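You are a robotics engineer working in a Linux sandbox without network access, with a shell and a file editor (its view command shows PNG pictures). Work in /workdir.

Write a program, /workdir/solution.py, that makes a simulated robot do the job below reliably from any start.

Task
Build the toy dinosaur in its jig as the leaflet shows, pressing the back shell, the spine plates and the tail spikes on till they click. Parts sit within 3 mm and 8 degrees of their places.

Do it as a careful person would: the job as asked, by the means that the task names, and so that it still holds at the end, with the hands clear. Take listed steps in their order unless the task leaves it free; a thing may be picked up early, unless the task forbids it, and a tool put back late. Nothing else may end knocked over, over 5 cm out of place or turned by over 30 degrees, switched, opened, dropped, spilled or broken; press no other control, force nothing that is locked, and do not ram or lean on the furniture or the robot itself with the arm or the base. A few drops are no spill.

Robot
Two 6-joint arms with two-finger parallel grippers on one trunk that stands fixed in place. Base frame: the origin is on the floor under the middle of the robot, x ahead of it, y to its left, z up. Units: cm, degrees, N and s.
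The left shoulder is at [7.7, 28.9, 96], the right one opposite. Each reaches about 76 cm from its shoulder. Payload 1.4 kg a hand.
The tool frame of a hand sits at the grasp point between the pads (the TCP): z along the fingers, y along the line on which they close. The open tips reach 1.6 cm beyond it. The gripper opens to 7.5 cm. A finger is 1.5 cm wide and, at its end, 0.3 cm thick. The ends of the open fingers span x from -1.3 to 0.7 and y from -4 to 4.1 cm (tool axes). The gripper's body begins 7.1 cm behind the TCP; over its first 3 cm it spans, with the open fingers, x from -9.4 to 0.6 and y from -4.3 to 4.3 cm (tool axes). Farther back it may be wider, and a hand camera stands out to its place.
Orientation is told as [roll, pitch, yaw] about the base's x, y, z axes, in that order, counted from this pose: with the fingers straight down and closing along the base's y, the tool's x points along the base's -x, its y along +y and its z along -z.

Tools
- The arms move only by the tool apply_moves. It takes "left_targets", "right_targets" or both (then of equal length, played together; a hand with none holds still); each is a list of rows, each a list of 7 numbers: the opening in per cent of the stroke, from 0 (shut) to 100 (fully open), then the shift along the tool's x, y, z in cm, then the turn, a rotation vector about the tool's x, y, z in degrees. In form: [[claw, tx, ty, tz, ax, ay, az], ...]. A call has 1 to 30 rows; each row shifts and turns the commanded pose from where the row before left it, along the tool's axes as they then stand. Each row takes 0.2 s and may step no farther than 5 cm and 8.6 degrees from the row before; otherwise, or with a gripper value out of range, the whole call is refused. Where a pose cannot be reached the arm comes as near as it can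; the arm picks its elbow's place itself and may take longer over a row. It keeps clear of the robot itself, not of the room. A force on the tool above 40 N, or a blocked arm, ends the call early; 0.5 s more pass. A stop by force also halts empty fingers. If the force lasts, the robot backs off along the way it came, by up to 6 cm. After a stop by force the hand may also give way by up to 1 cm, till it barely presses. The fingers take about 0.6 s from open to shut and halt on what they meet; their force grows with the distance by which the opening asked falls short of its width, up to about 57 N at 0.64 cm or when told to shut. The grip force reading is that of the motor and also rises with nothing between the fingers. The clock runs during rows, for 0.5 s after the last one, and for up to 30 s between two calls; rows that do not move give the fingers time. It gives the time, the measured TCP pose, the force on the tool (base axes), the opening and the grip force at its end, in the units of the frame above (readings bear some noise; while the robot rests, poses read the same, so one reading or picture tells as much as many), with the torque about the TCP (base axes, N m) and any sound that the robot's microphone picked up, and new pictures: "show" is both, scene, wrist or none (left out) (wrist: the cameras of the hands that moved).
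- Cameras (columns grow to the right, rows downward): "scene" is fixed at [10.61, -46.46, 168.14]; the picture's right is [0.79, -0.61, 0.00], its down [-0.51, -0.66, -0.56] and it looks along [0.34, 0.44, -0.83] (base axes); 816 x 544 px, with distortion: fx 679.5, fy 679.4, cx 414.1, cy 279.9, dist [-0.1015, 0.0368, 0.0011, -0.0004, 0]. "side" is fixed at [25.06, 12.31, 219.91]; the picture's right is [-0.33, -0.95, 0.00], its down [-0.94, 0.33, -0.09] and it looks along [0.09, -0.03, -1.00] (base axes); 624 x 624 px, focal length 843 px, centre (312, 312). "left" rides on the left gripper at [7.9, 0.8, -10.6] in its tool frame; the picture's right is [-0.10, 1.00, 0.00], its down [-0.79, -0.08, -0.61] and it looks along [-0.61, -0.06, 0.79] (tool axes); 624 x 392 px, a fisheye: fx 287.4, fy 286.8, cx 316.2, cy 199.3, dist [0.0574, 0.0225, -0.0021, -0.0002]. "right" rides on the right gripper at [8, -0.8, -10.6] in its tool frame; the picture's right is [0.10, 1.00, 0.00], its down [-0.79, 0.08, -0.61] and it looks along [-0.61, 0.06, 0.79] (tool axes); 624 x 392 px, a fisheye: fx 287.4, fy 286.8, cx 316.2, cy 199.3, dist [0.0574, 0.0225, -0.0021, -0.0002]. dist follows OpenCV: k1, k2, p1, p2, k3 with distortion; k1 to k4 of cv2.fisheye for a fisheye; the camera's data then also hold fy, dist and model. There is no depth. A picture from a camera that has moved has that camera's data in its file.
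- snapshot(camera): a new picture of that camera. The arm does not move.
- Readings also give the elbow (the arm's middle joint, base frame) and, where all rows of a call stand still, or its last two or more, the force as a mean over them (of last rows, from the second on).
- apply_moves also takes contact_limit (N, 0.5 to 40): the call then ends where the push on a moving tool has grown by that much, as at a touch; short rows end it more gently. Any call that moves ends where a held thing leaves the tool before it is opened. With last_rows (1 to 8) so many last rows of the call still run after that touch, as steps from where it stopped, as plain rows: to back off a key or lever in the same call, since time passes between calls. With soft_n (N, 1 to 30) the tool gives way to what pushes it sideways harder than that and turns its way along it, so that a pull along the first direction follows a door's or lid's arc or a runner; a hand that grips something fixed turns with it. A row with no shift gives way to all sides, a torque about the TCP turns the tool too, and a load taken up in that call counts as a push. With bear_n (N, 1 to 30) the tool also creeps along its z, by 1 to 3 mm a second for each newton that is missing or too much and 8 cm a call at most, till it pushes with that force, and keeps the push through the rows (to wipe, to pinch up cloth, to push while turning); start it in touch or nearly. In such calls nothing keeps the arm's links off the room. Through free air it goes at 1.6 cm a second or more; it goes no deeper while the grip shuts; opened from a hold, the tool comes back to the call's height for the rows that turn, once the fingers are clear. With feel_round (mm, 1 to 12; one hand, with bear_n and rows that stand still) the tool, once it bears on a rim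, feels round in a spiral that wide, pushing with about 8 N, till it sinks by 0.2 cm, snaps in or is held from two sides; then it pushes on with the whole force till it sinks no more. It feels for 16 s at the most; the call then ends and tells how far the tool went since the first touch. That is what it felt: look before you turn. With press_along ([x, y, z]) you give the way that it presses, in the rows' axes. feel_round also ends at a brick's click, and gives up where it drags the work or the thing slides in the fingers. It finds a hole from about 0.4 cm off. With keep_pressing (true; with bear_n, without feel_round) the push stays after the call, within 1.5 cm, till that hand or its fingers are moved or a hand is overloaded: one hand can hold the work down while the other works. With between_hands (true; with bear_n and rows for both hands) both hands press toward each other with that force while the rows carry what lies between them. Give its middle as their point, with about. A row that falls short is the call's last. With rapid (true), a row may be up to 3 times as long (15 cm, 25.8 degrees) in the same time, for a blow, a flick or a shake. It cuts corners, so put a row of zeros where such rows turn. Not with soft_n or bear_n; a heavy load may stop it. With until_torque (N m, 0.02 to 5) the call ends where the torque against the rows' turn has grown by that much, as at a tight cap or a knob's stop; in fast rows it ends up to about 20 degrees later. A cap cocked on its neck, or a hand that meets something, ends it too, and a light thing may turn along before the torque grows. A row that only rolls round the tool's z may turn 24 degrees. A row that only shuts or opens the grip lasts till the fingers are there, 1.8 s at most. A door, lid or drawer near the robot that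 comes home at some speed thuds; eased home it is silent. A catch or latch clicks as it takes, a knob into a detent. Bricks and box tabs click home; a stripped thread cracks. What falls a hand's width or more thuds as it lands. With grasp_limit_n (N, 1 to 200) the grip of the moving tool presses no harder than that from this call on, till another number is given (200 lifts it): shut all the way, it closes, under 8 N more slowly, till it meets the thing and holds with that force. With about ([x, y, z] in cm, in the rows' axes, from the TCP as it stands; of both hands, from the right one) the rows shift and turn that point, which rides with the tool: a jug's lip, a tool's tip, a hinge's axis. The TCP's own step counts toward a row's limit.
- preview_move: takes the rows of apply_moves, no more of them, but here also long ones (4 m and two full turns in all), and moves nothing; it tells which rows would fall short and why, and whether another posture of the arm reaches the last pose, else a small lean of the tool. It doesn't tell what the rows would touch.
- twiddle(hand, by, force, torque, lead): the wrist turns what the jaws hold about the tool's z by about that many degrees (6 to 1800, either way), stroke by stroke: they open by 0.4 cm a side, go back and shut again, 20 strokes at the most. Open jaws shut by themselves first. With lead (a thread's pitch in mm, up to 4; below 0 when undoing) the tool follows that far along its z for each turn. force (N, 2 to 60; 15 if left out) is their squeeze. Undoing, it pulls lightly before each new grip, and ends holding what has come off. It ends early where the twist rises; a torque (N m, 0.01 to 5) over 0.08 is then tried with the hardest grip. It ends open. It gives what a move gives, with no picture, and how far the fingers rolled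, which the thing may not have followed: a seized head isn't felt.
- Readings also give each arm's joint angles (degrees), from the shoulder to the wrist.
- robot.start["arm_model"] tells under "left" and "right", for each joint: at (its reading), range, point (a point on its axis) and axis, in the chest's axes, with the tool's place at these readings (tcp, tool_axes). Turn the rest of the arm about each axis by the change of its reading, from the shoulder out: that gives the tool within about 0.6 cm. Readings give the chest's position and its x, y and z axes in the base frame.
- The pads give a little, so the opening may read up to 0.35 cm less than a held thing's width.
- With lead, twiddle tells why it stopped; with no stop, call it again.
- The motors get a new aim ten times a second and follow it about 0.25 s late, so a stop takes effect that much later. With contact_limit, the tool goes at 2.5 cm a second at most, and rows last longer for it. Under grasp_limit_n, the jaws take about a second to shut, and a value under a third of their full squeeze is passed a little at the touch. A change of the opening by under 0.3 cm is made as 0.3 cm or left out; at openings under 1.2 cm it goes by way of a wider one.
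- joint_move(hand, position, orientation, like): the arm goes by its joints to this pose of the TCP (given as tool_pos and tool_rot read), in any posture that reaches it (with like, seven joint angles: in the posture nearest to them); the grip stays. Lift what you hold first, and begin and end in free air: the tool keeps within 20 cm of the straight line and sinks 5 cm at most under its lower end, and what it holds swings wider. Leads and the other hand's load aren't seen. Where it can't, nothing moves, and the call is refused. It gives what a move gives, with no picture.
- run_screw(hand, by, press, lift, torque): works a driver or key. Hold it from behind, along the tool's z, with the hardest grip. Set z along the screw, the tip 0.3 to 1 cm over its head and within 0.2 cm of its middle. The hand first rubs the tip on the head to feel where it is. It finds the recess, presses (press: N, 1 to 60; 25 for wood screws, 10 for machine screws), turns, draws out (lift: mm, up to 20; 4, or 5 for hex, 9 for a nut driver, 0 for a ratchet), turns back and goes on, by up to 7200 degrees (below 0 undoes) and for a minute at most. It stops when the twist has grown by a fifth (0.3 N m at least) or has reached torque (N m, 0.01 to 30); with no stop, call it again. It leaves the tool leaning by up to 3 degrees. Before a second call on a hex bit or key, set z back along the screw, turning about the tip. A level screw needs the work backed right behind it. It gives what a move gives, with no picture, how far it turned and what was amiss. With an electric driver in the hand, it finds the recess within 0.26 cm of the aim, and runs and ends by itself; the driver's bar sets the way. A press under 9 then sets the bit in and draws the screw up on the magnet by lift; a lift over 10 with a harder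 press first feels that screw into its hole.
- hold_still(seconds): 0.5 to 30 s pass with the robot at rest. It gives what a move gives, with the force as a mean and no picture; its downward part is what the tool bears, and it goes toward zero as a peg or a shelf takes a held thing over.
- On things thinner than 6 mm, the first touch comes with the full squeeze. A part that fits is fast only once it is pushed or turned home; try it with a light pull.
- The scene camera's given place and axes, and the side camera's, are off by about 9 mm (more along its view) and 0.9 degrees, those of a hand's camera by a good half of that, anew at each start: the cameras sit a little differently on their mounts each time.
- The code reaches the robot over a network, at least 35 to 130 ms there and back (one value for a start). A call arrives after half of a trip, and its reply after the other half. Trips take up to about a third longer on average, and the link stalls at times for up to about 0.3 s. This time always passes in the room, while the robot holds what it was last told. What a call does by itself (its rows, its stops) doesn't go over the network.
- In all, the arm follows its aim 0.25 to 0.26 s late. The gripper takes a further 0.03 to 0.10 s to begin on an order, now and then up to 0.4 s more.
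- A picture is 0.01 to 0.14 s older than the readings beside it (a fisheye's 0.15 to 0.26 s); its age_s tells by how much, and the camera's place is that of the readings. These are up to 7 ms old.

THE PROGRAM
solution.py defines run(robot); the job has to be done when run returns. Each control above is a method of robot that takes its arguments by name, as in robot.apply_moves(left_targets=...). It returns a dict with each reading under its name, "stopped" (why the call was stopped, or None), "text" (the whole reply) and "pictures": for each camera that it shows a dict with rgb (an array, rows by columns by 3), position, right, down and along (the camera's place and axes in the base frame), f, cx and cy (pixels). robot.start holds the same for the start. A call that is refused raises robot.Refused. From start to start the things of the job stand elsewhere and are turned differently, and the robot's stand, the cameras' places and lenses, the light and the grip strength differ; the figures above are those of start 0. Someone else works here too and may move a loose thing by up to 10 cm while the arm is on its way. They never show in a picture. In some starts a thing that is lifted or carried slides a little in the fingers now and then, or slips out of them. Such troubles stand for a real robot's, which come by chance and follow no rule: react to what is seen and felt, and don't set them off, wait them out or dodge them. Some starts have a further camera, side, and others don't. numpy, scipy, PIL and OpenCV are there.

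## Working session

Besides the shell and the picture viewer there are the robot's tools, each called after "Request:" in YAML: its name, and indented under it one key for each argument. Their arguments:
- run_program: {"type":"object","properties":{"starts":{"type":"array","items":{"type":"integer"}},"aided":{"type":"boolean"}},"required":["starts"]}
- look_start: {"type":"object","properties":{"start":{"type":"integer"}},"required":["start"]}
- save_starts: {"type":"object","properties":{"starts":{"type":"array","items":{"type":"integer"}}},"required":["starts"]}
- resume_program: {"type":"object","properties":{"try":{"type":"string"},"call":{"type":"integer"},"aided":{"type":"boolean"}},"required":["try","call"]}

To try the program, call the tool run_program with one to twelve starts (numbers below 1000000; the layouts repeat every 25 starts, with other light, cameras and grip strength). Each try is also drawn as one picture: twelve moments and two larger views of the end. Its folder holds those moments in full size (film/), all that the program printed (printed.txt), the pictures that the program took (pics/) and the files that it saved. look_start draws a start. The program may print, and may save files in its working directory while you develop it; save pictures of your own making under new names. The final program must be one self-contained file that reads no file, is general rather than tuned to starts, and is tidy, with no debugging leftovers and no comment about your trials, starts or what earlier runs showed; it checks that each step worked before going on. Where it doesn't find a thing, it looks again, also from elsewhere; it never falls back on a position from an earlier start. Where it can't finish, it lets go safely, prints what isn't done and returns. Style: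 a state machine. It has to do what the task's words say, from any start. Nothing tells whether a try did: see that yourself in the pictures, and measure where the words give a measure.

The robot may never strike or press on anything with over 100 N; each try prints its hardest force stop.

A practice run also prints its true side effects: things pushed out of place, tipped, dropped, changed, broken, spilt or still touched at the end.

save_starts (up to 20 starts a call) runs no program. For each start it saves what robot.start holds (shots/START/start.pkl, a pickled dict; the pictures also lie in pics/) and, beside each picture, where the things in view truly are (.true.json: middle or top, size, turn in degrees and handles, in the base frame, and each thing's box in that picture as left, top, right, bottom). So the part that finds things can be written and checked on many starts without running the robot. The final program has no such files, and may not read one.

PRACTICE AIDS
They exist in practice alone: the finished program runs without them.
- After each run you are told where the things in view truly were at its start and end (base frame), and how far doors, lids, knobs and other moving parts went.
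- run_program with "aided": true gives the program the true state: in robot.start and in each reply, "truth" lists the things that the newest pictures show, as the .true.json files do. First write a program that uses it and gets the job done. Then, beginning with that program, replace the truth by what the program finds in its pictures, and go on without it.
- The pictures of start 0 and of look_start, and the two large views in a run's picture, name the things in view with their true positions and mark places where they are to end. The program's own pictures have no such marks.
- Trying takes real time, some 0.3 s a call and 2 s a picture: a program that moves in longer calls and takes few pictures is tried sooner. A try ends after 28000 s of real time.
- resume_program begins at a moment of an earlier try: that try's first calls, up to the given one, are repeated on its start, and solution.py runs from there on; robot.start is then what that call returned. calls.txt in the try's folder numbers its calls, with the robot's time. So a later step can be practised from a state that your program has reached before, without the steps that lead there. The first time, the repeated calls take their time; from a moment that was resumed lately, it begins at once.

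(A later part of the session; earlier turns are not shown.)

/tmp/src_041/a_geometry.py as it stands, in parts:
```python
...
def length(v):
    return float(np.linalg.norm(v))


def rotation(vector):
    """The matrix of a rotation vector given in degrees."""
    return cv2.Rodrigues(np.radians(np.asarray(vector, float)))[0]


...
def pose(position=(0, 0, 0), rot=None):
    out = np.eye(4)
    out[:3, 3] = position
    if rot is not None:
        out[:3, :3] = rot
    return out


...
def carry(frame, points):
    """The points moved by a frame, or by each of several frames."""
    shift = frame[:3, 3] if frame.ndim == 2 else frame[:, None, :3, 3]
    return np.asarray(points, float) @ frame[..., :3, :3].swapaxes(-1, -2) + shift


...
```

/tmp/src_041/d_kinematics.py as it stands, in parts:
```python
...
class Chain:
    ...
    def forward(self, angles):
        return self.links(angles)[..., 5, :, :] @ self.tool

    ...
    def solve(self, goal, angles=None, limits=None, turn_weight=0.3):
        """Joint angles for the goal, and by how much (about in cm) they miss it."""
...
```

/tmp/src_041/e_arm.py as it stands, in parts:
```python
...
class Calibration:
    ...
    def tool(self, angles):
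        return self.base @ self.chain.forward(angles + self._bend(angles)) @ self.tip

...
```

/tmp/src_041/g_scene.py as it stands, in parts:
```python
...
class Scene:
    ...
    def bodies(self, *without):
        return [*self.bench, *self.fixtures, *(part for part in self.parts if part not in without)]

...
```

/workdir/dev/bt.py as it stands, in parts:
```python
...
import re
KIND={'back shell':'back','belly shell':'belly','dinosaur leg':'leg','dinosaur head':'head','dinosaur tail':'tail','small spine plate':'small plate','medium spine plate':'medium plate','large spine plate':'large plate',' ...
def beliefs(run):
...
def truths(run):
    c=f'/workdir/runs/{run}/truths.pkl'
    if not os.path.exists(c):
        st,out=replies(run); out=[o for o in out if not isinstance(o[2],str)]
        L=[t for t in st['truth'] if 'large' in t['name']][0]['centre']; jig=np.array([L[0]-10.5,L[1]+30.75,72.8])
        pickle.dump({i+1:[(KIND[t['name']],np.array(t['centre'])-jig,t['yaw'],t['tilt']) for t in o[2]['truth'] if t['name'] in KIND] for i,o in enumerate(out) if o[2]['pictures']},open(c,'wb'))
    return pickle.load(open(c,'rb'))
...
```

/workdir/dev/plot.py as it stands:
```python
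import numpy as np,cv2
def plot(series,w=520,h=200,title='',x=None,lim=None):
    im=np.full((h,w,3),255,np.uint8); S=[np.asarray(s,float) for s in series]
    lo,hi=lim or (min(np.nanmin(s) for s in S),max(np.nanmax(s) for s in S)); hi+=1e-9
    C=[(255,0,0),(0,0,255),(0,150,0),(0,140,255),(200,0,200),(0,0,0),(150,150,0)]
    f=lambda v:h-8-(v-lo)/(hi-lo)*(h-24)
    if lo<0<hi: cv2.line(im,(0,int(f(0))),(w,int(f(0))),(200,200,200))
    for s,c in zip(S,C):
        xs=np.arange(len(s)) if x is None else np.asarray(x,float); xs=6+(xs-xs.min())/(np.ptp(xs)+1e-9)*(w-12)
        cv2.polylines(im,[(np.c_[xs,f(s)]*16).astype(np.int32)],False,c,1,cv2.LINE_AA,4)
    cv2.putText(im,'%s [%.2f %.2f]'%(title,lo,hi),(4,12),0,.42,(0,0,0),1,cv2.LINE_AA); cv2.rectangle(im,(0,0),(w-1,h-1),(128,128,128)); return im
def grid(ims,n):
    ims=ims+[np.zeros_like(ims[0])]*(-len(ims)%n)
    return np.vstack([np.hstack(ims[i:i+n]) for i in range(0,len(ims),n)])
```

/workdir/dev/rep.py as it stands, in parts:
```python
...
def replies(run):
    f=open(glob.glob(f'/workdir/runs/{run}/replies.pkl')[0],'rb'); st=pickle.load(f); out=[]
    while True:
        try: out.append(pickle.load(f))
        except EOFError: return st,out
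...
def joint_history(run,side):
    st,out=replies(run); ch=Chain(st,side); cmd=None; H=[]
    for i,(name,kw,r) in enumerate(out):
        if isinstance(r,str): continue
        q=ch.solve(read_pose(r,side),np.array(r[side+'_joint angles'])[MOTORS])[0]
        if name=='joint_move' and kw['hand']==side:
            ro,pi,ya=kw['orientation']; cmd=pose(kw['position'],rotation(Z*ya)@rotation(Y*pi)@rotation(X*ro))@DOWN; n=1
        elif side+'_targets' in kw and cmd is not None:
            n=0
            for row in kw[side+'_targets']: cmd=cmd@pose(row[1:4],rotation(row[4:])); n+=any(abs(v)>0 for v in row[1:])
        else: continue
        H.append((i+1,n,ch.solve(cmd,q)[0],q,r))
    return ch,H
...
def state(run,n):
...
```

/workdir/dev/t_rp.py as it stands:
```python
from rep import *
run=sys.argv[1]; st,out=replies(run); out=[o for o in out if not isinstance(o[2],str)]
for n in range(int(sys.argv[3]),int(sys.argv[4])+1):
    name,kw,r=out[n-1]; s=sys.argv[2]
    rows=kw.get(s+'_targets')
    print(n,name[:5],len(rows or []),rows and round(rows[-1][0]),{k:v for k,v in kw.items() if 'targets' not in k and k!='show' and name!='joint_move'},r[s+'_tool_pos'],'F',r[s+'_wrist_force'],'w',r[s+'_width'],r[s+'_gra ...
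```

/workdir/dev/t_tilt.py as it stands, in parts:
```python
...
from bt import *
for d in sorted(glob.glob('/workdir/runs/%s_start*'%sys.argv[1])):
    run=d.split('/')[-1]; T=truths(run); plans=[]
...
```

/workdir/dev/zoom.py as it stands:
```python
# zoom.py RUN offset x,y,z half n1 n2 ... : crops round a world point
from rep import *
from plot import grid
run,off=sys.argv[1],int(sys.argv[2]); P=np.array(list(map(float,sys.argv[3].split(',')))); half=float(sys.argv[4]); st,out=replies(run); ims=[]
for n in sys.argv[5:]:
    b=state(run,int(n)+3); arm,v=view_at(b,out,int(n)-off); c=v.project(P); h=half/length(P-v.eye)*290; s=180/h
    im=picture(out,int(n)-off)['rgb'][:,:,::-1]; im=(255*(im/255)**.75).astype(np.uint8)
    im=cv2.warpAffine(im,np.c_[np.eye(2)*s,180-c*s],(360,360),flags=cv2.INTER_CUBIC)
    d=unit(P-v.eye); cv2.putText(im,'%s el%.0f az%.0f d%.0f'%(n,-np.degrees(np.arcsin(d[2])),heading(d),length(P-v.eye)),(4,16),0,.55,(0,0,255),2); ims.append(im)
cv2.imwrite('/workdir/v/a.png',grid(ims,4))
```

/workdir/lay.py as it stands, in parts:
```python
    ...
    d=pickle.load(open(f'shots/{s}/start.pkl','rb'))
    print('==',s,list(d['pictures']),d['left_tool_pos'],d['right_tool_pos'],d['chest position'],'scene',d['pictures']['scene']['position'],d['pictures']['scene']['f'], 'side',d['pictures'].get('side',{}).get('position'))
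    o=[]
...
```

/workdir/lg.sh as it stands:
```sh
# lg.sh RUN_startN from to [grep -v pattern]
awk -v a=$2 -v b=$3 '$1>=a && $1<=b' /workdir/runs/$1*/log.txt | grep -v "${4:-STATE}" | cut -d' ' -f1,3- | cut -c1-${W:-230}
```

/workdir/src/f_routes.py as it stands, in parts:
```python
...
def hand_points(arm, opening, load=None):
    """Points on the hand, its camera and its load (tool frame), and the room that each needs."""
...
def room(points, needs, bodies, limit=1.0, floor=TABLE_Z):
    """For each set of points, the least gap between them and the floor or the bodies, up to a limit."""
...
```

View /workdir/v/a.png

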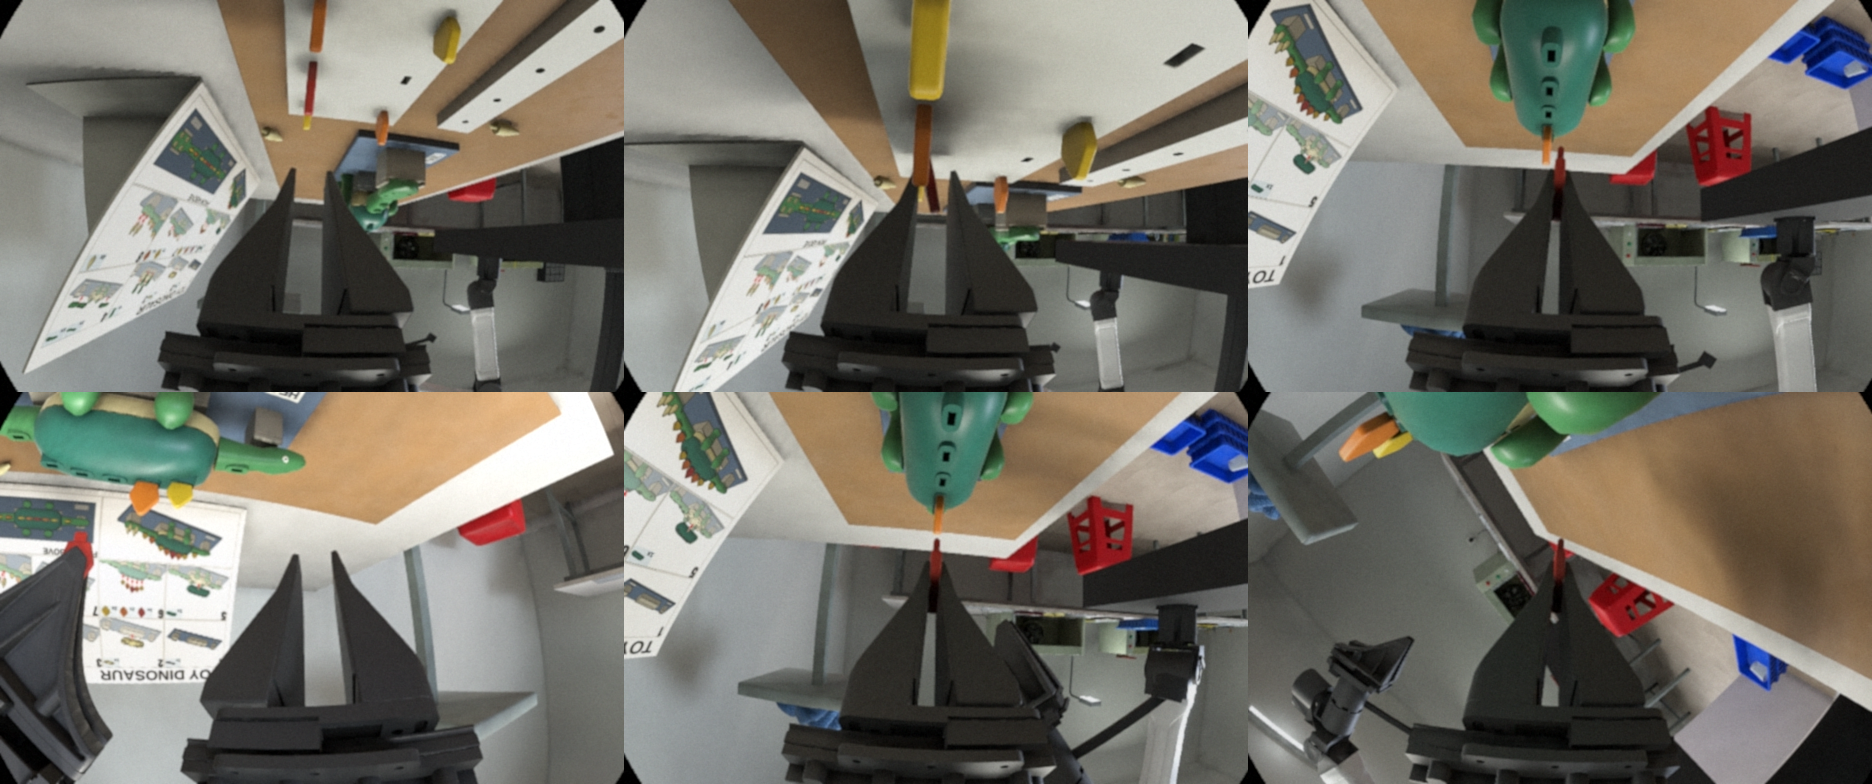

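```bash
cd /workdir; cat src/f_routes.py; cd dev; cat > t_rt.py <<'E'
# t_rt.py RUN side n : commanded path of call n and its clearance
from rep import *
run,side,n=sys.argv[1],sys.argv[2],int(sys.argv[3]); st,out=replies(run); b=state(run,n); arm=[a for a in b.arms if a.side==side][0]
ch,H=joint_history(run,side); k=[i for i,h in enumerate(H) if h[0]==n][0]; q=H[k-1][2]; lag=H[k-1][3]-q; cmd=ch.forward(q)
pts,needs=hand_points(arm,1.0); bodies=[x for x in b.scene.bodies() if x is not arm.held]
for row in out[n-1][1][side+'_targets']:
    cmd=cmd@pose(row[1:4],rotation(row[4:])); q=ch.solve(cmd,q)[0]; t=arm.calibration.tool(q+lag)
    r=[(round(float(room(carry(t,pts)[None],needs,[x],9,-np.inf).min()),1),x.name) for x in bodies]
    print(t[:3,3].round(1),carry(t,arm.mount[:3,3]).round(1),q.round(0),sorted(r)[:3])
E
python3 t_rt.py 041_start65 right 902
```

```text
# ---------------------------------------------------------------- room and routes

def make_finger_points():
    """Points on the finger at +y and on its pad, close together near the tip."""
    levels, points, z = np.array(FINGER_LEVELS)[::-1].T, [], FINGERTIP
    while z > levels[0, 0]:
        spacing = 0.3 + 0.13 * (FINGERTIP - z)
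        back, inner, outer = (np.interp(z, levels[0], column) for column in levels[1:])
        back, front = min(back, -PAD_EDGE), PAD_EDGE if z > -2 else 0.45
        points += [(x, y, z) for x in np.linspace(back, front, int((front - back) / spacing) + 2) for y in (inner, outer)]
        z -= spacing
    return np.array(points)


FINGER_POINTS = make_finger_points()
PALM_POINTS = np.array([(x, y, z) for x in np.linspace(-9.4, 0.7, 7) for y in np.linspace(-4.4, 4.4, 6)
                        for z in (-5.5, -6.9, -8.3, -9.6, -11) if z == -6.9 or x < -9 or z == -11 and abs(y) > 4])
WRIST_POINTS = np.vstack([level(z, 3.2, 3.2, 2, 8, -4.4) for z in (-13, -16, -20)])


def hand_points(arm, opening, load=None):
    """Points on the hand, its camera and its load (tool frame), and the room that each needs."""
    finger = FINGER_POINTS + Y * opening / 2
    points = np.vstack([finger, finger * [1, -1, 1], PALM_POINTS, WRIST_POINTS])
    needs = 0.07 * np.maximum(-points[:, 2], 0)
    rod = np.linspace(carry(arm.mount, -Z), (0, 0, -14), 5)
    carried = np.zeros((0, 3)) if load is None else load
    return np.vstack([points, rod, carried]), np.r_[needs, 2.0, np.full(4, 1.4), np.zeros(len(carried))]


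def room(points, needs, bodies, limit=1.0, floor=TABLE_Z):
    """For each set of points, the least gap between them and the floor or the bodies, up to a limit."""
    gaps, reach = points[..., 2] - floor, limit + needs.max()
    corners = box(*np.c_[points.min((0, 1)), points.max((0, 1))].ravel())
    for body in bodies:
        to_body, (low, high) = inverse(body.pose), body.shape.bounds + [[-reach], [reach]]
        span = carry(to_body, corners)
        if (span.max(0) > low).all() and (span.min(0) < high).all():
            local = carry(to_body, points)
            near = ((local > low) & (local < high)).all(-1)
            gaps[near] = np.minimum(gaps[near], body.shape.clearance(local[near], reach))
    return np.minimum((gaps - needs).min(1), limit)


def room_from_robot(arm, angles):
    """For each posture, the gap between the hand and the robot's beam, shoulder and upper arm."""
    tools, joints, _ = arm.chain.joints(angles)
    hull = np.vstack([box(-0.4, 0.4, -4.1, 4.1, 1.6, 1.6)[::2], PALM.corners, WRIST_POINTS,
                      carry(arm.mount, [0 * Z, -2 * Z])])
    points = carry(tools, hull)
    beyond = np.maximum(BEAM.bounds[0] - points, points - BEAM.bounds[1])
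    gaps = np.linalg.norm(np.maximum(beyond, 0), axis=-1) + np.minimum(beyond.max(-1), 0)
    for start, end, radius in ((joints[:, 0] - 4 * Z, joints[:, 0] + 4 * Z, 7.3), (joints[:, 1], joints[:, 2], 4.4)):
        offset, along = points - start[:, None], (end - start)[:, None]
        share = np.clip((offset * along).sum(-1) / (along * along).sum(-1), 0, 1)
        gaps = np.minimum(gaps, np.linalg.norm(offset - share[..., None] * along, axis=-1) - radius)
    gaps[:, -2:] -= 1.6
    return gaps.min(1) - 0.6


def room_for_arm(arm, angles, scene):
    """For each posture, the least gap of the links to the fixtures and of the hand to the robot."""
    links = arm.calibration.balls(angles)[:, LINK_BALLS]
    return np.minimum(room(links, BALL_RADII[LINK_BALLS], scene.fixtures, 5.0), room_from_robot(arm, angles))


def room_from_partner(arm, angles):
    own, other = arm.calibration.balls(angles), arm.partner.calibration.balls(arm.partner.angles)
    return (np.linalg.norm(own[:, :, None] - other, axis=-1) - BALL_RADII - BALL_RADII[:, None]).min((1, 2))


def reach(arm, frames, scene):
    """Postures for poses in the world, and how awkward each is (inf where it is out of reach)."""
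    angles, miss = arm.calibration.solve(frames)
    low, high = arm.chain.safe
    spare, gap = np.minimum(angles - low, high - angles), room_for_arm(arm, angles, scene)
    cost = np.maximum(1 - spare / [10, 10, 25, 10, 20, 8], 0) ** 2 @ [1, 1, 3, 1, 1, 1] + 4 * np.maximum(1 - gap / 2.5, 0) ** 2
    return angles, np.where((miss < 0.02) & (spare.min(1) > 0) & (gap > 0.6), cost, np.inf)


def find_route(arm, goal, scene):
    """Postures that lead from the present one to the goal through free air, as low as is safe; or None."""
    load = None if arm.held is None else carry(arm.grasp, arm.held.shape.skin)
    points, needs = hand_points(arm, max(arm.opening, arm.width), load)
    ends, bodies = np.array([arm.angles, goal]), scene.bodies(arm.held)

    def gaps(postures):
        return np.min([room(carry(arm.calibration.tool(postures), points), needs, bodies, 2.0),
                       room_for_arm(arm, postures, scene) + 0.8, room_from_partner(arm, postures)], axis=0)

    def clear(route, margin):
        marks = carry(arm.chain.forward(route), [(0, 0, 0), (9, 0, -10), (-9, 0, -10)])
        counts = np.linalg.norm(np.diff(marks, axis=0), axis=2).max(1) / 1.2 + 2
        path = np.vstack([np.linspace(a, b, int(n)) for a, b, n in zip(route, route[1:], counts)])
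        away = np.linalg.norm(arm.chain.forward(path)[:, None, :3, 3] - marks[[0, -1], 0], axis=2)
        wanted = np.minimum((end_gaps + 0.25 * away).min(1), margin)
        return all((gaps(path[k::3]) >= wanted[k::3]).all() for k in range(min(3, len(path))))

    end_gaps = np.minimum(gaps(ends), 1.4) - 0.3
    chance, tools = np.random.default_rng(0), arm.chain.forward(ends)
    for attempt in range(200):
        shifts = np.tile(Z * 2.5 * attempt, (2, 1))
        if attempt > 5:
            shifts = Z * chance.uniform(0, 16, (2, 1)) - tools[:, :3, 2] * chance.uniform(0, 14, (2, 1))
            shifts += chance.normal(0, min(0.15 * attempt, 10), (2, 3)) * [1, 1, 0.2]
        frames = np.array([shifted(tool, shift) for tool, shift in zip(tools, shifts)])
        route = np.vstack([ends[:1], arm.chain.solve(frames, ends, arm.chain.safe, 0.05)[0], ends[1:]])
        if clear(route, 1.8 if attempt < 40 else 1.0):
            return np.repeat(route, [1, 2, 2, 1], axis=0)
    return None


def parking(arm, scene):
    """A folded posture, swung as far outward as the room allows."""
    postures = np.array([[swing, -12, 108, 62, 90, 0] for swing in range(-30, 31, 10)], float)
    return postures[np.argmax(np.minimum(room_for_arm(arm, postures, scene), 4.0))]


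def viewpoints(arm, target, distance, scene, aside=0.0):
    """Free postures from which the camera sees a point ahead or aside, the steep and easy ones first."""
    outward = heading(target - carry(arm.calibration.base, arm.chain.points[0]))
    sight = carry(arm.mount, distance * unit([aside, -0.15, 1]))
    yaws, pitches = np.array(list(itertools.product(range(-90, 91, 30), range(30, -41, -10)))).T
    frames = np.array([pose(target) @ turned(Z * (outward + yaw)) @ turned(Y * pitch) @ DOWN @ pose(-sight)
                       for yaw, pitch in zip(yaws, pitches)])
    angles, cost = reach(arm, frames, scene)
    points, needs = hand_points(arm, STROKE)
    free = np.minimum(room(carry(frames, points), needs, scene.bodies(), 2.5), room_for_arm(arm, angles, scene))
    eyes = (frames @ arm.mount)[:, :3, 3]
    hidden = first_hit([arm.beam], target, unit(eyes - target))[0] < distance
    cost += np.where((free < 2.5) | hidden, np.inf, ((pitches - 30) / 25) ** 2 + (yaws / 70) ** 2)
    return [(cost[k], angles[k]) for k in np.argsort(cost) if np.isfinite(cost[k])]


def side_viewpoints(arm, scene):
    """Postures from which the camera sees the part in the other hand from the side, the best first."""
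    holder, load, found = arm.partner, arm.partner.held, []
    bodies = gripper(holder.pose, holder.width) + scene.bodies(load)
    for distance, aside in itertools.product((18, 21, 25, 30, 36), (-1, 0, 1)):
        for _, angles in viewpoints(arm, load.centre, distance, scene, aside):
            eye = carry(arm.calibration.tool(angles), arm.mount[:3, 3])
            squareness = abs(unit(eye - load.centre) @ holder.pose[:3, 1])
            if squareness > 0.5 and room_from_partner(arm, angles[None])[0] > 1:
                seen = share_in_sight(load, eye, bodies)
                found += [(squareness * np.sqrt(seen) / distance, angles)] * int(seen > 0.15)
    return [angles for _, angles in sorted(found, key=lambda pair: -pair[0])]
[  9.6 -31.7   6.2] [ 10.3 -44.9   7.9] [ -0.  80.  21.  85.  44. -94.] [(3.3, 'racks'), (3.5, 'medium plate'), (3.8, 'small plate')]
[  9.6 -31.7   6.2] [ 10.3 -44.9   7.9] [ -0.  80.  21.  85.  44. -94.] [(3.3, 'racks'), (3.5, 'medium plate'), (3.8, 'small plate')]
[  9.7 -28.9   7. ] [ 10.5 -42.1   8.9] [  3.  77.  24.  82.  45. -90.] [(3.0, 'small plate'), (4.0, 'racks'), (4.0, 'small plate')]
[  9.6 -26.1   7.8] [ 10.5 -39.2  10. ] [  6.  75.  27.  78.  46. -86.] [(3.0, 'small plate'), (4.2, 'medium plate'), (4.9, 'racks')]
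[  9.4 -23.2   8.7] [ 10.3 -36.3  11. ] [ 10.  72.  29.  75.  47. -82.] [(4.6, 'small plate'), (5.3, 'medium plate'), (5.5, 'medium plate')]
[  8.9 -20.3   9.6] [  9.8 -33.4  12. ] [ 13.  70.  32.  71.  48. -77.] [(5.0, 'tail'), (5.4, 'jig'), (6.5, 'medium plate')]
[  8.3 -17.4  10.5] [  9.2 -30.5  13. ] [ 16.  67.  35.  68.  49. -73.] [(4.7, 'tail'), (5.1, 'jig'), (7.5, 'medium plate')]
[  7.4 -14.5  11.5] [  8.3 -27.6  14. ] [ 20.  65.  38.  64.  50. -69.] [(5.1, 'jig'), (5.8, 'back'), (5.8, 'tail')]
[  6.4 -11.6  12.5] [  7.2 -24.7  15. ] [ 23.  62.  41.  61.  51. -65.] [(4.8, 'tail'), (5.1, 'back'), (5.4, 'belly')]
[ 5.1 -8.8 13.6] [  5.8 -21.8  15.9] [ 26.  60.  44.  57.  52. -61.] [(4.1, 'back'), (5.1, 'tail'), (5.9, 'belly')]
[ 3.6 -6.  14.6] [  4.3 -19.1  16.9] [ 29.  57.  46.  54.  53. -56.] [(3.5, 'back'), (6.1, 'tail'), (6.4, 'leg')]
[ 1.8 -3.2 15.7] [  2.6 -16.4  17.8] [ 33.  55.  49.  50.  53. -52.] [(4.5, 'back'), (4.8, 'medium plate'), (6.3, 'small plate')]
[-0.1 -0.6 16.8] [  0.6 -13.8  18.6] [ 36.  52.  52.  47.  54. -48.] [(3.8, 'medium plate'), (5.7, 'back'), (6.1, 'small plate')]
[-0.1 -0.6 16.8] [  0.6 -13.8  18.6] [ 36.  52.  52.  47.  54. -48.] [(3.8, 'medium plate'), (5.7, 'back'), (6.1, 'small plate')]
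[-0.1 -0.6 16.8] [  0.6 -13.8  18.6] [ 36.  52.  52.  47.  54. -48.] [(3.8, 'medium plate'), (5.7, 'back'), (6.1, 'small plate')]
```

```bash
cd /workdir/dev; python3 - <<'E'
from bt import *
T=truths('041_start65')
for n in (862,868,877,880,892,896,903,905):
    if n in T: print(n,[(t[0],t[1].round(1).tolist(),t[3]) for t in T[n] if t[0] in('belly','tail','head','large plate')])
st,out=replies('041_start65')
for n in range(876,904):
    name,kw,r=out[n-1]; print(n,name,[k for k in kw if 'targ' in k],r['time'],r.get('heard'),r['stopped'],r['left_tool_pos'],r['right_joint angles'],r['right_elbow']) if n in(876,878,879,880,883,888,896,901,902,903) else 0
E
cd ..; W=220 bash lg.sh 041_start65 799 877 | cut -c1-200 | grep -v "  lower"; ls runs/041_start65; cat runs/041_start65/printed.txt | tail -5
```

```text
862 [('belly', [0.0, 0.2, 4.5], 0), ('head', [-0.1, 10.6, 5.6], 0), ('tail', [0.2, -12.4, 5.5], 0), ('large plate', [10.5, -30.8, 2.4], 0)]
877 [('belly', [0.0, 0.2, 4.5], 0), ('head', [-0.1, 10.6, 5.6], 0), ('tail', [0.2, -12.4, 5.5], 0), ('large plate', [10.5, -30.8, 2.4], 0)]
880 [('belly', [0.0, 0.2, 4.5], 0), ('head', [-0.1, 10.6, 5.6], 0), ('tail', [0.2, -12.4, 5.5], 0), ('large plate', [10.5, -30.8, 2.4], 0)]
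892 [('belly', [0.0, 0.2, 4.5], 0), ('head', [-0.1, 10.6, 5.6], 0), ('tail', [0.2, -12.4, 5.5], 0), ('large plate', [10.1, -30.8, 2.4], 14)]
896 [('belly', [0.0, 0.2, 4.5], 0), ('head', [-0.1, 10.6, 5.6], 0), ('tail', [0.2, -12.4, 5.5], 0), ('large plate', [10.4, -30.8, 2.4], 0)]
903 [('belly', [-0.1, 1.6, 4.8], 3), ('head', [-0.3, 11.9, 6.1], 3), ('tail', [0.1, -11.2, 5.5], 0), ('large plate', [-0.3, -0.4, 15.2], 1)]
905 [('belly', [-0.1, 1.6, 4.8], 3), ('head', [-0.3, 11.9, 6.1], 3), ('tail', [0.1, -11.2, 5.5], 0), ('large plate', [0.0, -0.2, 15.8], 1)]
876 apply_moves ['right_targets'] 977.6 None None [28.98, 43.12, 102.13] [37.4, 56.2, 0.0, 51.7, 42.6, 52.3, -45.4] [25.0, -15.51, 110.7]
878 apply_moves ['right_targets'] 981.4 None None [28.97, 43.12, 102.12] [37.4, 56.1, 0.0, 51.7, 42.6, 52.3, -45.4] [25.0, -15.51, 110.7]
879 apply_moves ['right_targets'] 985.2 None None [28.96, 43.11, 102.12] [-0.7, 70.6, 0.0, 35.9, 77.6, 44.2, -94.1] [32.91, -30.3, 104.8]
880 apply_moves ['right_targets'] 985.9 None None [28.96, 43.11, 102.12] [-0.7, 70.6, 0.0, 35.9, 77.6, 44.2, -94.1] [32.91, -30.3, 104.8]
883 apply_moves ['right_targets'] 988.4 None None [28.95, 43.11, 102.11] [-0.5, 79.3, 0.0, 26.3, 81.9, 43.5, -94.6] [33.91, -30.22, 100.91]
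888 apply_moves ['right_targets'] 992.6 None None [28.94, 43.1, 102.09] [-0.3, 78.5, 0.0, 29.2, 79.0, 43.5, -94.1] [33.9, -30.1, 101.32]
896 apply_moves ['right_targets'] 999.5 None None [28.93, 43.1, 102.08] [-0.2, 79.0, 0.0, 31.8, 73.9, 43.9, -94.2] [33.9, -30.09, 101.0]
901 apply_moves ['right_targets'] 1003.9 None None [28.92, 43.1, 102.08] [-0.2, 79.4, 0.0, 22.3, 84.8, 44.1, -94.1] [33.9, -30.09, 100.9]
902 apply_moves ['right_targets'] 1007.5 None None [28.91, 43.09, 102.07] [36.0, 53.0, 0.0, 53.8, 46.6, 54.1, -48.2] [24.68, -16.38, 111.89]
903 apply_moves ['right_targets'] 1008.2 None None [28.91, 43.09, 102.07] [36.0, 52.8, 0.0, 54.4, 46.5, 54.1, -48.2] [24.61, -16.5, 111.9]
799  look#799 0.65 [-0.5 0.3 -1.0|0.0 0.2 0.0] | belly 0.49 [-0.4 -0.2 -0.0|-0.7 -0.1 -0.2]
799 PLAN medium plate on the back left cost 4.8 from [  5.  -25.8   2.1] to medium plate on the back [-0.  0.  0.]  [[0.0, -1.0, 0.0], [-0.79, 0.0, -0.61], [0.84, 0.0, 1.99]]
802  look#802 0.72 [-0.5 -0.3 2.0|0.0 -0.1 -0.1] | medium plate 0.92 [-0.0 -0.6 -0.1|-1.1 0.6 -1.0]
809  look#809 0.63 [-1.0 -0.6 0.7|-0.0 -0.2 0.0] | medium plate 0.62 [-0.3 0.1 0.1|1.7 0.3 -0.7]
812 MISHAP the fingers don't get round the medium plate
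817 PLAN medium plate on the back right cost 7.6 from [  5.  -40.8   2.1] to medium plate on the back [-0.  0.  0.]  [[0.0, 1.0, 0.0], [0.71, 0.0, -0.71], [-0.76, 0.0, 2.08]]
821  look#821 0.62 [-0.1 -0.5 -1.0|-0.1 -0.0 0.2] | medium plate 0.89 [0.1 0.3 0.0|-0.0 0.4 -0.4]
829  look#829 0.60 [-0.2 -0.6 -0.0|-0.0 -0.1 -0.1] | medium plate 0.78 [-0.0 0.4 -0.2|-1.2 -0.0 0.2]
832   at grasp [-0.3 0.0 0.3|1.6 -0.9 0.2]
834   width 0.41 of 0.5 force 55.7
835  look#835 0.63 [-0.2 -1.0 0.0|-0.0 -0.1 -0.1] | medium plate 0.75 [-0.3 -0.2 0.4|0.9 -1.1 -0.2]
835   grasp [-0.1 -0.2 -0.8|0.3 1.0 0.2] glimpse [-0.3 -0.0 0.2|0.2 -1.0 0.0]
842  look#842 0.80 [0.1 -0.3 -0.7|-0.1 0.0 -0.0] | belly 0.68 [0.8 0.7 -0.0|0.0 -0.7 0.3]
842   held 0.67 [0.0 0.0 0.1|0.1 -1.7 0.5] w 0.41
850  look#850 0.79 [0.2 -0.1 0.5|0.0 -0.1 0.0] | belly 0.67 [-0.3 -0.5 0.0|0.2 0.1 0.0]
860   enter 2,4,23 3,7,4 > [0.1 1.9 1.0|0.5 -0.1 0.2] -46 b10 b10 [0.1 1.9 1.0|0.5 -0.1 0.2] 4.9
862  look#862 0.74 [1.6 -1.1 0.2|0.0 -0.0 -0.2] | belly 0.58 [0.0 0.1 0.0|-0.2 0.6 0.5]
862   seat [0.6 1.2 1.5|0.8 0.0 -0.2] axes [-0.  1.  0.]
865   ! apply_moves None snap 
865   press 17 [-3.3 -4.3 -5.4|-0.8 0.4 -0.2] [2.5, -0.2, 18.7] ['snap']
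877  look#877 0.80 [-0.5 0.2 -0.2|0.0 0.1 0.0] | belly 0.68 [1.2 0.3 -0.1|-0.0 -0.4 -0.6]
877 PLAN large plate on the back right cost 9.2 from [ 10.5 -30.8   2.3] to large plate on the back [0. 0. 0.]  [[0.0, 1.0, 0.0], [0.71, 0.0, -0.71], [-0.76, 0.0, 2.08]]
beliefs.pkl
calls.txt
film
film.png
log.txt
pics
printed.txt
replies.pkl
solution.py
states.pkl
truths.pkl
Not done: large plate on the back, medium plate on the back, small plate on the back, small plate on the head, medium plate on the tail, small plate on the tail, tail spike, tail spike, tail spike, tail spike
calls 1600 pics 222 sim 1862 cpu 197 wall 2302
```

```bash
cd /workdir/dev; cat > t_osc.py <<'E'
from rep import *
for d in sorted(glob.glob('/workdir/runs/%s_start*'%sys.argv[1])):
    run=d.split('/')[-1]; st,out=replies(run); s=''; tot=0
    for n in range(1,len(out)-1):
        name,kw,r=out[n-1]; nx=out[n]
        if isinstance(r,str) or isinstance(nx[2],str): continue
        for side in('left','right'):
            k=side+'_targets'
            if len(kw.get(k,[]))>=6 and nx[1].get('show')=='wrist' and k in nx[1]:
                tot+=1; dd=np.array(nx[2][side+'_tool_pos'])-r[side+'_tool_pos']
                if length(dd)>.13: s+=' %d%s(%.1f J3 %.0f>%.0f)'%(n,side[0],10*length(dd),out[n-2][2][side+'_joint angles'][3],r[side+'_joint angles'][3])
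    print(run[-2:],tot,s)
E
python3 t_osc.py 041; python3 - <<'E'
from rep import *
st,out=replies('041_start65'); print(np.array(out[901][1]['right_targets']).round(2)); print(out[901][2]['text'][:300])
E
```

```text
60 88  426r(2.6 J3 132>69) 1066r(1.4 J3 96>50) 1532r(1.5 J3 118>159)
61 68  237l(1.7 J3 76>79) 393l(1.6 J3 115>67) 809l(1.4 J3 110>149) 1406r(1.5 J3 145>79) 1674r(2.0 J3 108>78) 1716l(1.3 J3 61>117)
62 233  1955l(2.0 J3 81>55) 2069r(1.4 J3 107>45) 2110r(1.9 J3 58>58)
63 92  1382l(2.9 J3 79>101) 1562l(2.7 J3 46>30) 1759l(1.8 J3 33>45) 1965l(4.0 J3 37>37) 2037l(2.7 J3 47>56)
64 71  274l(2.1 J3 65>101) 1351r(2.2 J3 82>55)
65 92  902r(2.7 J3 22>54)
66 86  427l(2.4 J3 70>95)
67 165  1466l(4.1 J3 107>45) 1966l(1.5 J3 73>58) 1979r(6.6 J3 57>32) 1993r(3.1 J3 108>38) 2005l(7.4 J3 108>31) 2040r(3.7 J3 32>73) 2063l(4.4 J3 108>28) 2111r(2.9 J3 34>71) 2122r(6.5 J3 108>39) 2134l(8.3 J3 108>28) 2166l(1.5 J3 72>58) 2179r(2.5 J3 58>34) 2205l(10.1 J3 108>29) 2222l(1.9 J3 85>56) 2241r(1.3 J3 58>32) 2244r(5.8 J3 32>72) 2255r(3.2 J3 108>38) 2267l(8.5 J3 108>29)
68 74  350l(2.0 J3 31>53)
69 82  1025l(1.6 J3 107>135) 1653r(2.5 J3 121>59)
70 90  514l(1.7 J3 70>122) 1644l(1.8 J3 98>141) 1659r(1.6 J3 108>67) 1710l(1.6 J3 98>141)
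71 117  508r(1.7 J3 61>58) 557l(1.9 J3 55>66) 1504r(1.7 J3 65>57) 1704r(1.3 J3 47>68)
[[ 0.    0.61  0.45  0.63 -1.09 -0.02  1.17]
 [ 0.   -0.    0.    0.    0.    0.    0.  ]
 [ 0.   -2.45 -0.2   1.4  -0.13  1.16 -0.37]
 [ 0.   -2.55 -0.04  1.37  0.01  0.98 -0.38]
 [ 0.   -2.63  0.13  1.34  0.14  0.79 -0.38]
 [ 0.   -2.7   0.31  1.3   0.24  0.58 -0.37]
 [ 0.   -2.75  0.5   1.27  0.32  0.37 -0.35]
 [ 0.   -2.78  0.69  1.23  0.37  0.14 -0.33]
 [ 0.   -2.8   0.9   1.19  0.4  -0.09 -0.29]
 [ 0.   -2.81  1.1   1.15  0.41 -0.32 -0.24]
 [ 0.   -2.79  1.31  1.1   0.38 -0.55 -0.19]
 [ 0.   -2.76  1.52  1.05  0.33 -0.78 -0.12]
 [ 0.   -2.71  1.72  1.    0.26 -1.   -0.04]
 [ 0.    0.   -0.    0.    0.   -0.   -0.  ]
 [ 0.    0.   -0.    0.    0.   -0.   -0.  ]]
time: 1007.5
left_tool_pos: [28.91, 43.09, 102.07]
left_tool_rot: [-0.3, -22.8, 30.2]
left_wrist_force: [1.0, 0.1, -0.1]
left_mean force: [1.25, 0.44, 0.47]
left_ft_torque: [0.0, -0.05, -0.04]
left_width: 1.52
left_grasp_force: 0.0
left_joint angles: [-29.9, -12.6, 0.0, 106.8, 63.0, 89.9, 0.3]
left_
```

```bash
cd /workdir; grep -H "GONE\|not where it should\|been moved" runs/0{34,38,41}_start*/log.txt | sed 's/runs.//; s/.log.txt//; s/_start/ /' | awk '{k=$1" "substr($2,1,2); if(c[k]++<2) print}' | cut -c1-90
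```

```text
034 36:335 410s MISHAP the leg is not where it should be
034 36:358 467s MISHAP the leg is not where it should be
034 40:67 141s MISHAP the belly is not where it should be
034 40:82 156s MISHAP the belly is not where it should be
034 42:334 411s MISHAP the leg is not where it should be
034 45:829 994s MISHAP the medium plate is not where it should be
034 45:834 1001s MISHAP the medium plate is not where it should be
038 48:1401 1668s MISHAP the small plate is not where it should be
038 48:1409 1682s MISHAP the small plate is not where it should be
038 51:525 603s MISHAP the back is not where it should be
038 51:552 693s MISHAP the back is not where it should be
038 52:628 721s MISHAP the back is not where it should be
038 52:690 788s MISHAP the back is not where it should be
038 54:460 520s MISHAP the head is not where it should be
038 54:1583 1831s MISHAP the spike is not where it should be
038 55:680 832s MISHAP the back is not where it should be
038 57:54 92s MISHAP the belly is not where it should be
038 57:1680 1867s MISHAP the medium plate is not where it should be
041 60:388 434s MISHAP the head is not where it should be
041 62:1312 1476s MISHAP the small plate is not where it should be
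041 62:1580 1784s MISHAP the small plate is not where it should be
041 63:1257 1523s MISHAP the small plate is not where it should be
041 65:1363 1491s MISHAP the large plate is not where it should be
041 65:1516 1705s MISHAP the large plate is not where it should be
041 67:54 87s MISHAP the belly is not where it should be
041 67:1478 1639s MISHAP the small plate is not where it should be
041 71:709 912s MISHAP the back is not where it should be
041 71:797 1010s MISHAP the back is not where it should be
```

```bash
cd /workdir/dev; python3 - <<'E'
from rep import *
ch,H=joint_history('041_start65','right')
for n,k,c,q,r in H:
    if 878<=n<=904: print(n,k,c.round(1),q.round(1),r['right_wrist_force'])
print(ch.usable,ch.safe)
E
cat ../src/d_kinematics.py | sed -n 1,89p
```

```text
878 0 [ 37.2  55.3  50.8  43.3  52.4 -45.8] [ 37.4  56.2  51.5  42.7  52.3 -45.5] [-0.3, 1.0, -1.0]
879 13 [ -0.8  73.6  31.3  80.2  43.6 -94.3] [ -0.7  70.3  36.4  77.2  44.2 -94. ] [-5.2, 0.8, 0.2]
880 0 [ -0.8  73.6  31.3  80.2  43.6 -94.3] [ -0.7  70.6  35.8  77.6  44.2 -94.1] [-5.1, 0.2, 1.1]
881 1 [ -0.8  75.5  29.7  80.3  43.4 -94.6] [ -0.7  74.1  31.3  79.8  43.9 -94.2] [-2.2, 0.0, 0.9]
882 1 [ -0.5  79.2  25.4  81.5  43.  -94.9] [ -0.6  75.5  30.6  78.6  43.5 -94.3] [-0.2, 1.0, 1.7]
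883 1 [ -0.3  80.2  23.9  82.4  43.  -95. ] [ -0.5  79.2  26.5  81.7  43.6 -94.5] [-3.7, 0.0, 0.0]
884 1 [ -0.1  77.9  25.5  81.   43.1 -95. ] [ -0.3  77.9  26.3  80.5  43.6 -94.7] [8.0, -0.5, -1.2]
885 1 [ -0.1  77.7  26.2  81.   43.1 -94.8] [ -0.3  76.5  29.9  79.   43.6 -94.7] [-11.5, 1.0, 0.0]
886 1 [ -0.1  78.1  27.1  80.   43.1 -94.6] [ -0.3  75.9  30.6  78.2  43.6 -94.6] [-4.6, 0.0, 1.5]
887 1 [ -0.1  78.5  28.   79.3  43.3 -94.4] [ -0.2  77.6  28.   79.3  43.6 -94.7] [3.1, -0.7, 0.7]
888 1 [ -0.1  78.7  29.   78.8  43.7 -94.1] [ -0.3  78.4  29.2  79.   43.5 -94.2] [-10.6, 1.3, 1.6]
889 1 [ -0.1  79.4  29.7  77.5  44.  -94.3] [ -0.3  78.7  29.7  77.7  43.5 -94.2] [-3.5, 1.1, 0.9]
890 1 [ -0.2  79.9  30.1  76.7  44.2 -94.4] [ -0.2  77.8  31.7  76.   43.7 -94.3] [-5.1, -0.1, 2.3]
891 1 [ -0.2  80.1  30.4  76.3  44.4 -94.5] [ -0.3  79.3  30.8  76.3  43.6 -94.4] [-4.0, 0.2, 0.6]
892 0 [ -0.2  80.1  30.4  76.3  44.4 -94.5] [ -0.3  79.   31.3  75.9  43.6 -94.3] [-1.5, 0.7, 0.0]
893 1 [ -0.2  80.1  30.4  75.3  44.2 -94.3] [ -0.2  79.1  31.9  74.6  43.8 -94.2] [-2.7, -0.1, -0.7]
894 0 [ -0.2  80.1  30.4  75.3  44.2 -94.3] [ -0.2  78.5  33.1  73.1  43.9 -94. ] [-3.3, -1.0, 0.7]
895 0 [ -0.2  80.1  30.4  75.3  44.2 -94.3] [ -0.2  78.9  32.   73.7  43.9 -94.1] [-2.0, 0.9, 1.5]
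896 0 [ -0.2  80.1  30.4  75.3  44.2 -94.3] [ -0.2  78.9  32.   73.7  43.9 -94.1] [-3.3, -0.2, 0.1]
897 1 [ -0.1  77.9  29.   76.2  44.4 -94.2] [ -0.2  78.3  30.8  74.8  44.  -94.1] [10.8, -1.0, -1.6]
898 1 [ -0.2  77.3  28.6  77.4  44.3 -94.2] [ -0.2  77.4  30.9  75.6  44.  -94.2] [-3.3, 0.0, -0.7]
899 1 [ -0.2  76.5  27.1  79.3  44.3 -94.2] [ -0.3  77.4  26.4  79.4  44.  -94.2] [9.2, -0.8, -1.7]
900 1 [ -0.2  76.1  27.4  81.1  44.4 -94.3] [ -0.2  76.   29.5  80.   44.1 -94.3] [-9.7, 0.5, -0.1]
901 2 [ -0.2  78.6  21.4  84.6  44.3 -94.3] [ -0.2  79.7  21.8  85.1  44.1 -94.1] [3.8, 0.3, -1.3]
902 12 [ 36.1  52.4  51.9  46.8  54.3 -48. ] [ 36.   53.1  53.7  46.6  54.1 -48.2] [-3.2, -2.4, -2.1]
903 0 [ 36.1  52.4  51.9  46.8  54.3 -48. ] [ 36.   52.8  54.4  46.5  54.1 -48.2] [-3.1, -2.1, -2.6]
(array([-147.5,  -87.5,   21. ,  -87.5,   10. , -117.5]), array([172.5, 117.5, 174.5,  87.5, 177.5, 117.5])) (array([-143.,  -60.,   30.,  -83.,   25., -113.]), array([168., 110., 170.,  83., 155., 113.]))


# ---------------------------------------------------------------- kinematics

MOTORS = [0, 1, 3, 4, 5, 6]


def read_pose(reply, side):
    roll, pitch, yaw = reply[side + "_tool_rot"]
    return pose(reply[side + "_tool_pos"], rotation(Z * yaw) @ rotation(Y * pitch) @ rotation(X * roll)) @ DOWN


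class Chain:
    """One arm's joints in the base frame. Angles and poses may come in batches."""

    def __init__(self, start, side):
        model = start["arm_model"][side]
        chest = pose(start["chest position"], np.array(start["chest axes"]).T)
        self.home = np.array(model["at"])[MOTORS]
        self.low, self.high = np.array(model["range"])[MOTORS].T
        self.usable = (np.maximum(self.low + 0.5, [-180, -180, 21, -90, 10, -180]), self.high - 0.5)
        self.safe = (np.maximum(self.low + 5, [-180, -60, 30, -90, 25, -180]),
                     np.minimum(self.high - 5, [180, 110, 170, 90, 155, 180]))
        self.points = carry(chest, np.array(model["point"])[MOTORS])
        self.axes = unit(np.array(model["axis"])[MOTORS] @ chest[:3, :3].T)
        left, _, right = np.linalg.svd(np.array(model["tool_axes"]).T)
        self.tool = chest @ pose(model["tcp"], left @ right)
        self.generators = np.zeros((6, 4, 4))
        for generator, axis, point in zip(self.generators, self.axes, self.points):
            generator[:3, :3] = np.cross(np.eye(3), axis)
            generator[:3, 3] = np.cross(point, axis)

    def links(self, angles):
        """How each of the six links has moved from the home posture."""
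        turn = np.radians(angles - self.home)[..., None, None]
        links = np.eye(4) + np.sin(turn) * self.generators + (1 - np.cos(turn)) * (self.generators @ self.generators)
        for k in range(1, 6):
            links[..., k, :, :] = links[..., k - 1, :, :] @ links[..., k, :, :]
        return links

    def forward(self, angles):
        return self.links(angles)[..., 5, :, :] @ self.tool

    def joints(self, angles):
        """The tool's pose, and a point on and the direction of each joint's axis."""
        links = self.links(angles)
        points = (links[..., :3, :3] @ self.points[..., None])[..., 0] + links[..., :3, 3]
        return links[..., 5, :, :] @ self.tool, points, (links[..., :3, :3] @ self.axes[..., None])[..., 0]

    def jacobian(self, angles):
        """The tool's pose, and its shift (cm) and turn (degrees) per degree of each joint."""
        tool, points, axes = self.joints(angles)
        shift = np.radians(np.cross(axes, tool[..., None, :3, 3] - points))
        return tool, np.concatenate([shift, axes], -1).swapaxes(-1, -2)

    def solve(self, goal, angles=None, limits=None, turn_weight=0.3):
        """Joint angles for the goal, and by how much (about in cm) they miss it."""
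        if angles is None:
            angles = self.first_guess(goal)
        low, high = limits or (self.low, self.high)
        scale = np.repeat([1, turn_weight], 3)
        for _ in range(14):
            tool, jacobian = self.jacobian(angles)
            turn = np.cross(tool[..., :3, :3], goal[..., :3, :3], axis=-2).sum(-1) / 2
            miss = np.concatenate([goal[..., :3, 3] - tool[..., :3, 3], np.degrees(turn)], -1) * scale
            if np.abs(miss).max() < 1e-4:
                break
            across = (jacobian * scale[:, None]).swapaxes(-1, -2)
            pull = across @ miss[..., None]
            free = ~np.where(pull[..., 0] < 0, angles <= low, angles >= high)[..., None]
            across = across * free
            step = np.linalg.solve(across @ across.swapaxes(-1, -2) + 2e-5 * np.eye(6), pull * free)[..., 0]
            step *= np.minimum(1, 25 / np.maximum(np.abs(step).max(-1, keepdims=True), 1e-9))
            angles = np.clip(angles + step, low, high)
        flipped = (tool[..., :3, :3] * goal[..., :3, :3]).sum((-1, -2)) < 1
        return angles, np.linalg.norm(miss, axis=-1) + 30 * flipped

    def first_guess(self, goal):
        """A posture near the goal: the arm swung toward the wrist, the hand rolled to suit."""
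        wrist = goal[..., :3, 3] - 16.7 * goal[..., :3, 2] - 4.4 * goal[..., :3, 0] - self.points[0]
        swing = np.arctan2(wrist[..., 1], wrist[..., 0])
        angles = np.zeros(swing.shape + (6,)) + [0, 40, 70, 60, 90, 0]
        angles[..., 0] = np.degrees(swing) * np.sign(self.axes[0, 2])
        outward = np.cos(swing) * goal[..., 0, 2] + np.sin(swing) * goal[..., 1, 2]
        angles[..., 3] -= np.degrees(np.arctan2(outward, -goal[..., 2, 2]))
        tool, _, axes = self.joints(angles)
        sine = (np.cross(tool[..., :3, 1], goal[..., :3, 1]) * axes[..., 5, :]).sum(-1)
        angles[..., 5] = np.degrees(np.arctan2(sine, (tool[..., :3, 1] * goal[..., :3, 1]).sum(-1)))
        return np.clip(angles, self.low, self.high)
```

```bash
cd /workdir/dev; python3 t_rp.py 041_start63 right 538 550 | cut -c1-120;  python3 t_rp.py 041_start63 left 538 550 | cut -c1-120 | head -14; W=220 bash ../lg.sh 041_start63 455 500 | grep "PLAN\|grasp"; python3 zoom.py 041_start63 0 0,10.5,5.5 4.5 543 550 613 617
```

```text
538 apply 1 0 {} [41.19, -6.09, 79.24] F [1.9, 2.2, 2.9] w 1.82 54.8  
539 apply 1 0 {} [41.18, -6.09, 79.22] F [0.8, 1.1, 3.2] w 1.82 54.7  
540 apply 1 0 {} [41.19, -6.08, 79.21] F [1.0, 1.1, 4.5] w 1.82 54.6  
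541 apply 1 0 {} [41.19, -6.09, 79.2] F [2.9, 2.5, 6.9] w 1.82 54.9  
542 apply 1 0 {} [41.17, -6.06, 79.23] F [1.7, 2.7, 4.2] w 1.82 55.3  
543 apply 1 0 {} [41.17, -6.07, 79.22] F [2.2, 2.3, 3.9] w 1.82 54.6  
544 apply 2 38 {} [41.0, -6.22, 78.9] F [-0.2, 0.4, 1.8] w 2.82 0.0  
545 apply 1 38 {} [40.78, -6.41, 78.47] F [0.1, 0.9, 1.7] w 2.82 0.0  
546 apply 1 38 {} [40.74, -6.54, 78.58] F [0.9, 2.0, -3.3] w 2.82 0.1  
547 apply 1 38 {} [40.7, -6.57, 79.75] F [2.7, 3.3, -2.1] w 2.82 0.1  
548 apply 1 38 {} [40.68, -6.6, 81.33] F [-0.1, -1.0, -2.6] w 2.82 0.1  
549 apply 1 38 {} [40.83, -6.56, 82.6] F [-1.2, 0.1, -1.9] w 2.82 0.1  
550 apply 1 38 {} [40.84, -6.55, 82.6] F [-0.3, 1.2, -1.6] w 2.82 0.1  
538 apply 0 None {} [28.82, 43.42, 100.8] F [-0.4, -0.6, 0.2] w 7.46 0.0  
539 apply 0 None {} [28.82, 43.42, 100.8] F [-0.9, 0.0, 0.0] w 7.46 0.0  
540 apply 0 None {} [28.82, 43.42, 100.8] F [-0.4, -0.7, 0.4] w 7.46 0.1  
541 apply 0 None {} [28.82, 43.42, 100.8] F [-0.5, -1.4, 0.2] w 7.46 0.1  
542 apply 0 None {} [28.82, 43.42, 100.8] F [-1.0, -0.7, 0.8] w 7.46 0.1  
543 apply 0 None {} [28.82, 43.42, 100.8] F [0.7, -1.1, 0.9] w 7.46 0.0  
544 apply 0 None {} [28.82, 43.42, 100.8] F [-0.3, -0.4, 0.0] w 7.46 0.1  
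545 apply 0 None {} [28.82, 43.42, 100.8] F [-0.6, -0.5, -0.3] w 7.46 0.0  
546 apply 0 None {} [28.82, 43.42, 100.8] F [-0.8, 0.1, 0.3] w 7.46 0.2  
547 apply 0 None {} [28.82, 43.42, 100.8] F [-0.5, 0.5, 0.8] w 7.46 0.0  
548 apply 0 None {} [28.82, 43.42, 100.8] F [0.2, -0.5, 0.2] w 7.46 0.1  
549 apply 0 None {} [28.82, 43.42, 100.8] F [-0.2, 0.4, -0.6] w 7.46 0.1  
550 apply 0 None {} [28.82, 43.42, 100.8] F [0.2, -0.3, 0.3] w 7.46 0.0  
464   at grasp [-0.6 0.5 -0.3|-0.2 -0.1 -0.1]
466   grasp [-0.1 -0.0 -0.4|-0.0 0.8 -0.7] glimpse [-0.1 -0.0 0.2|-0.1 0.3 0.1]
```

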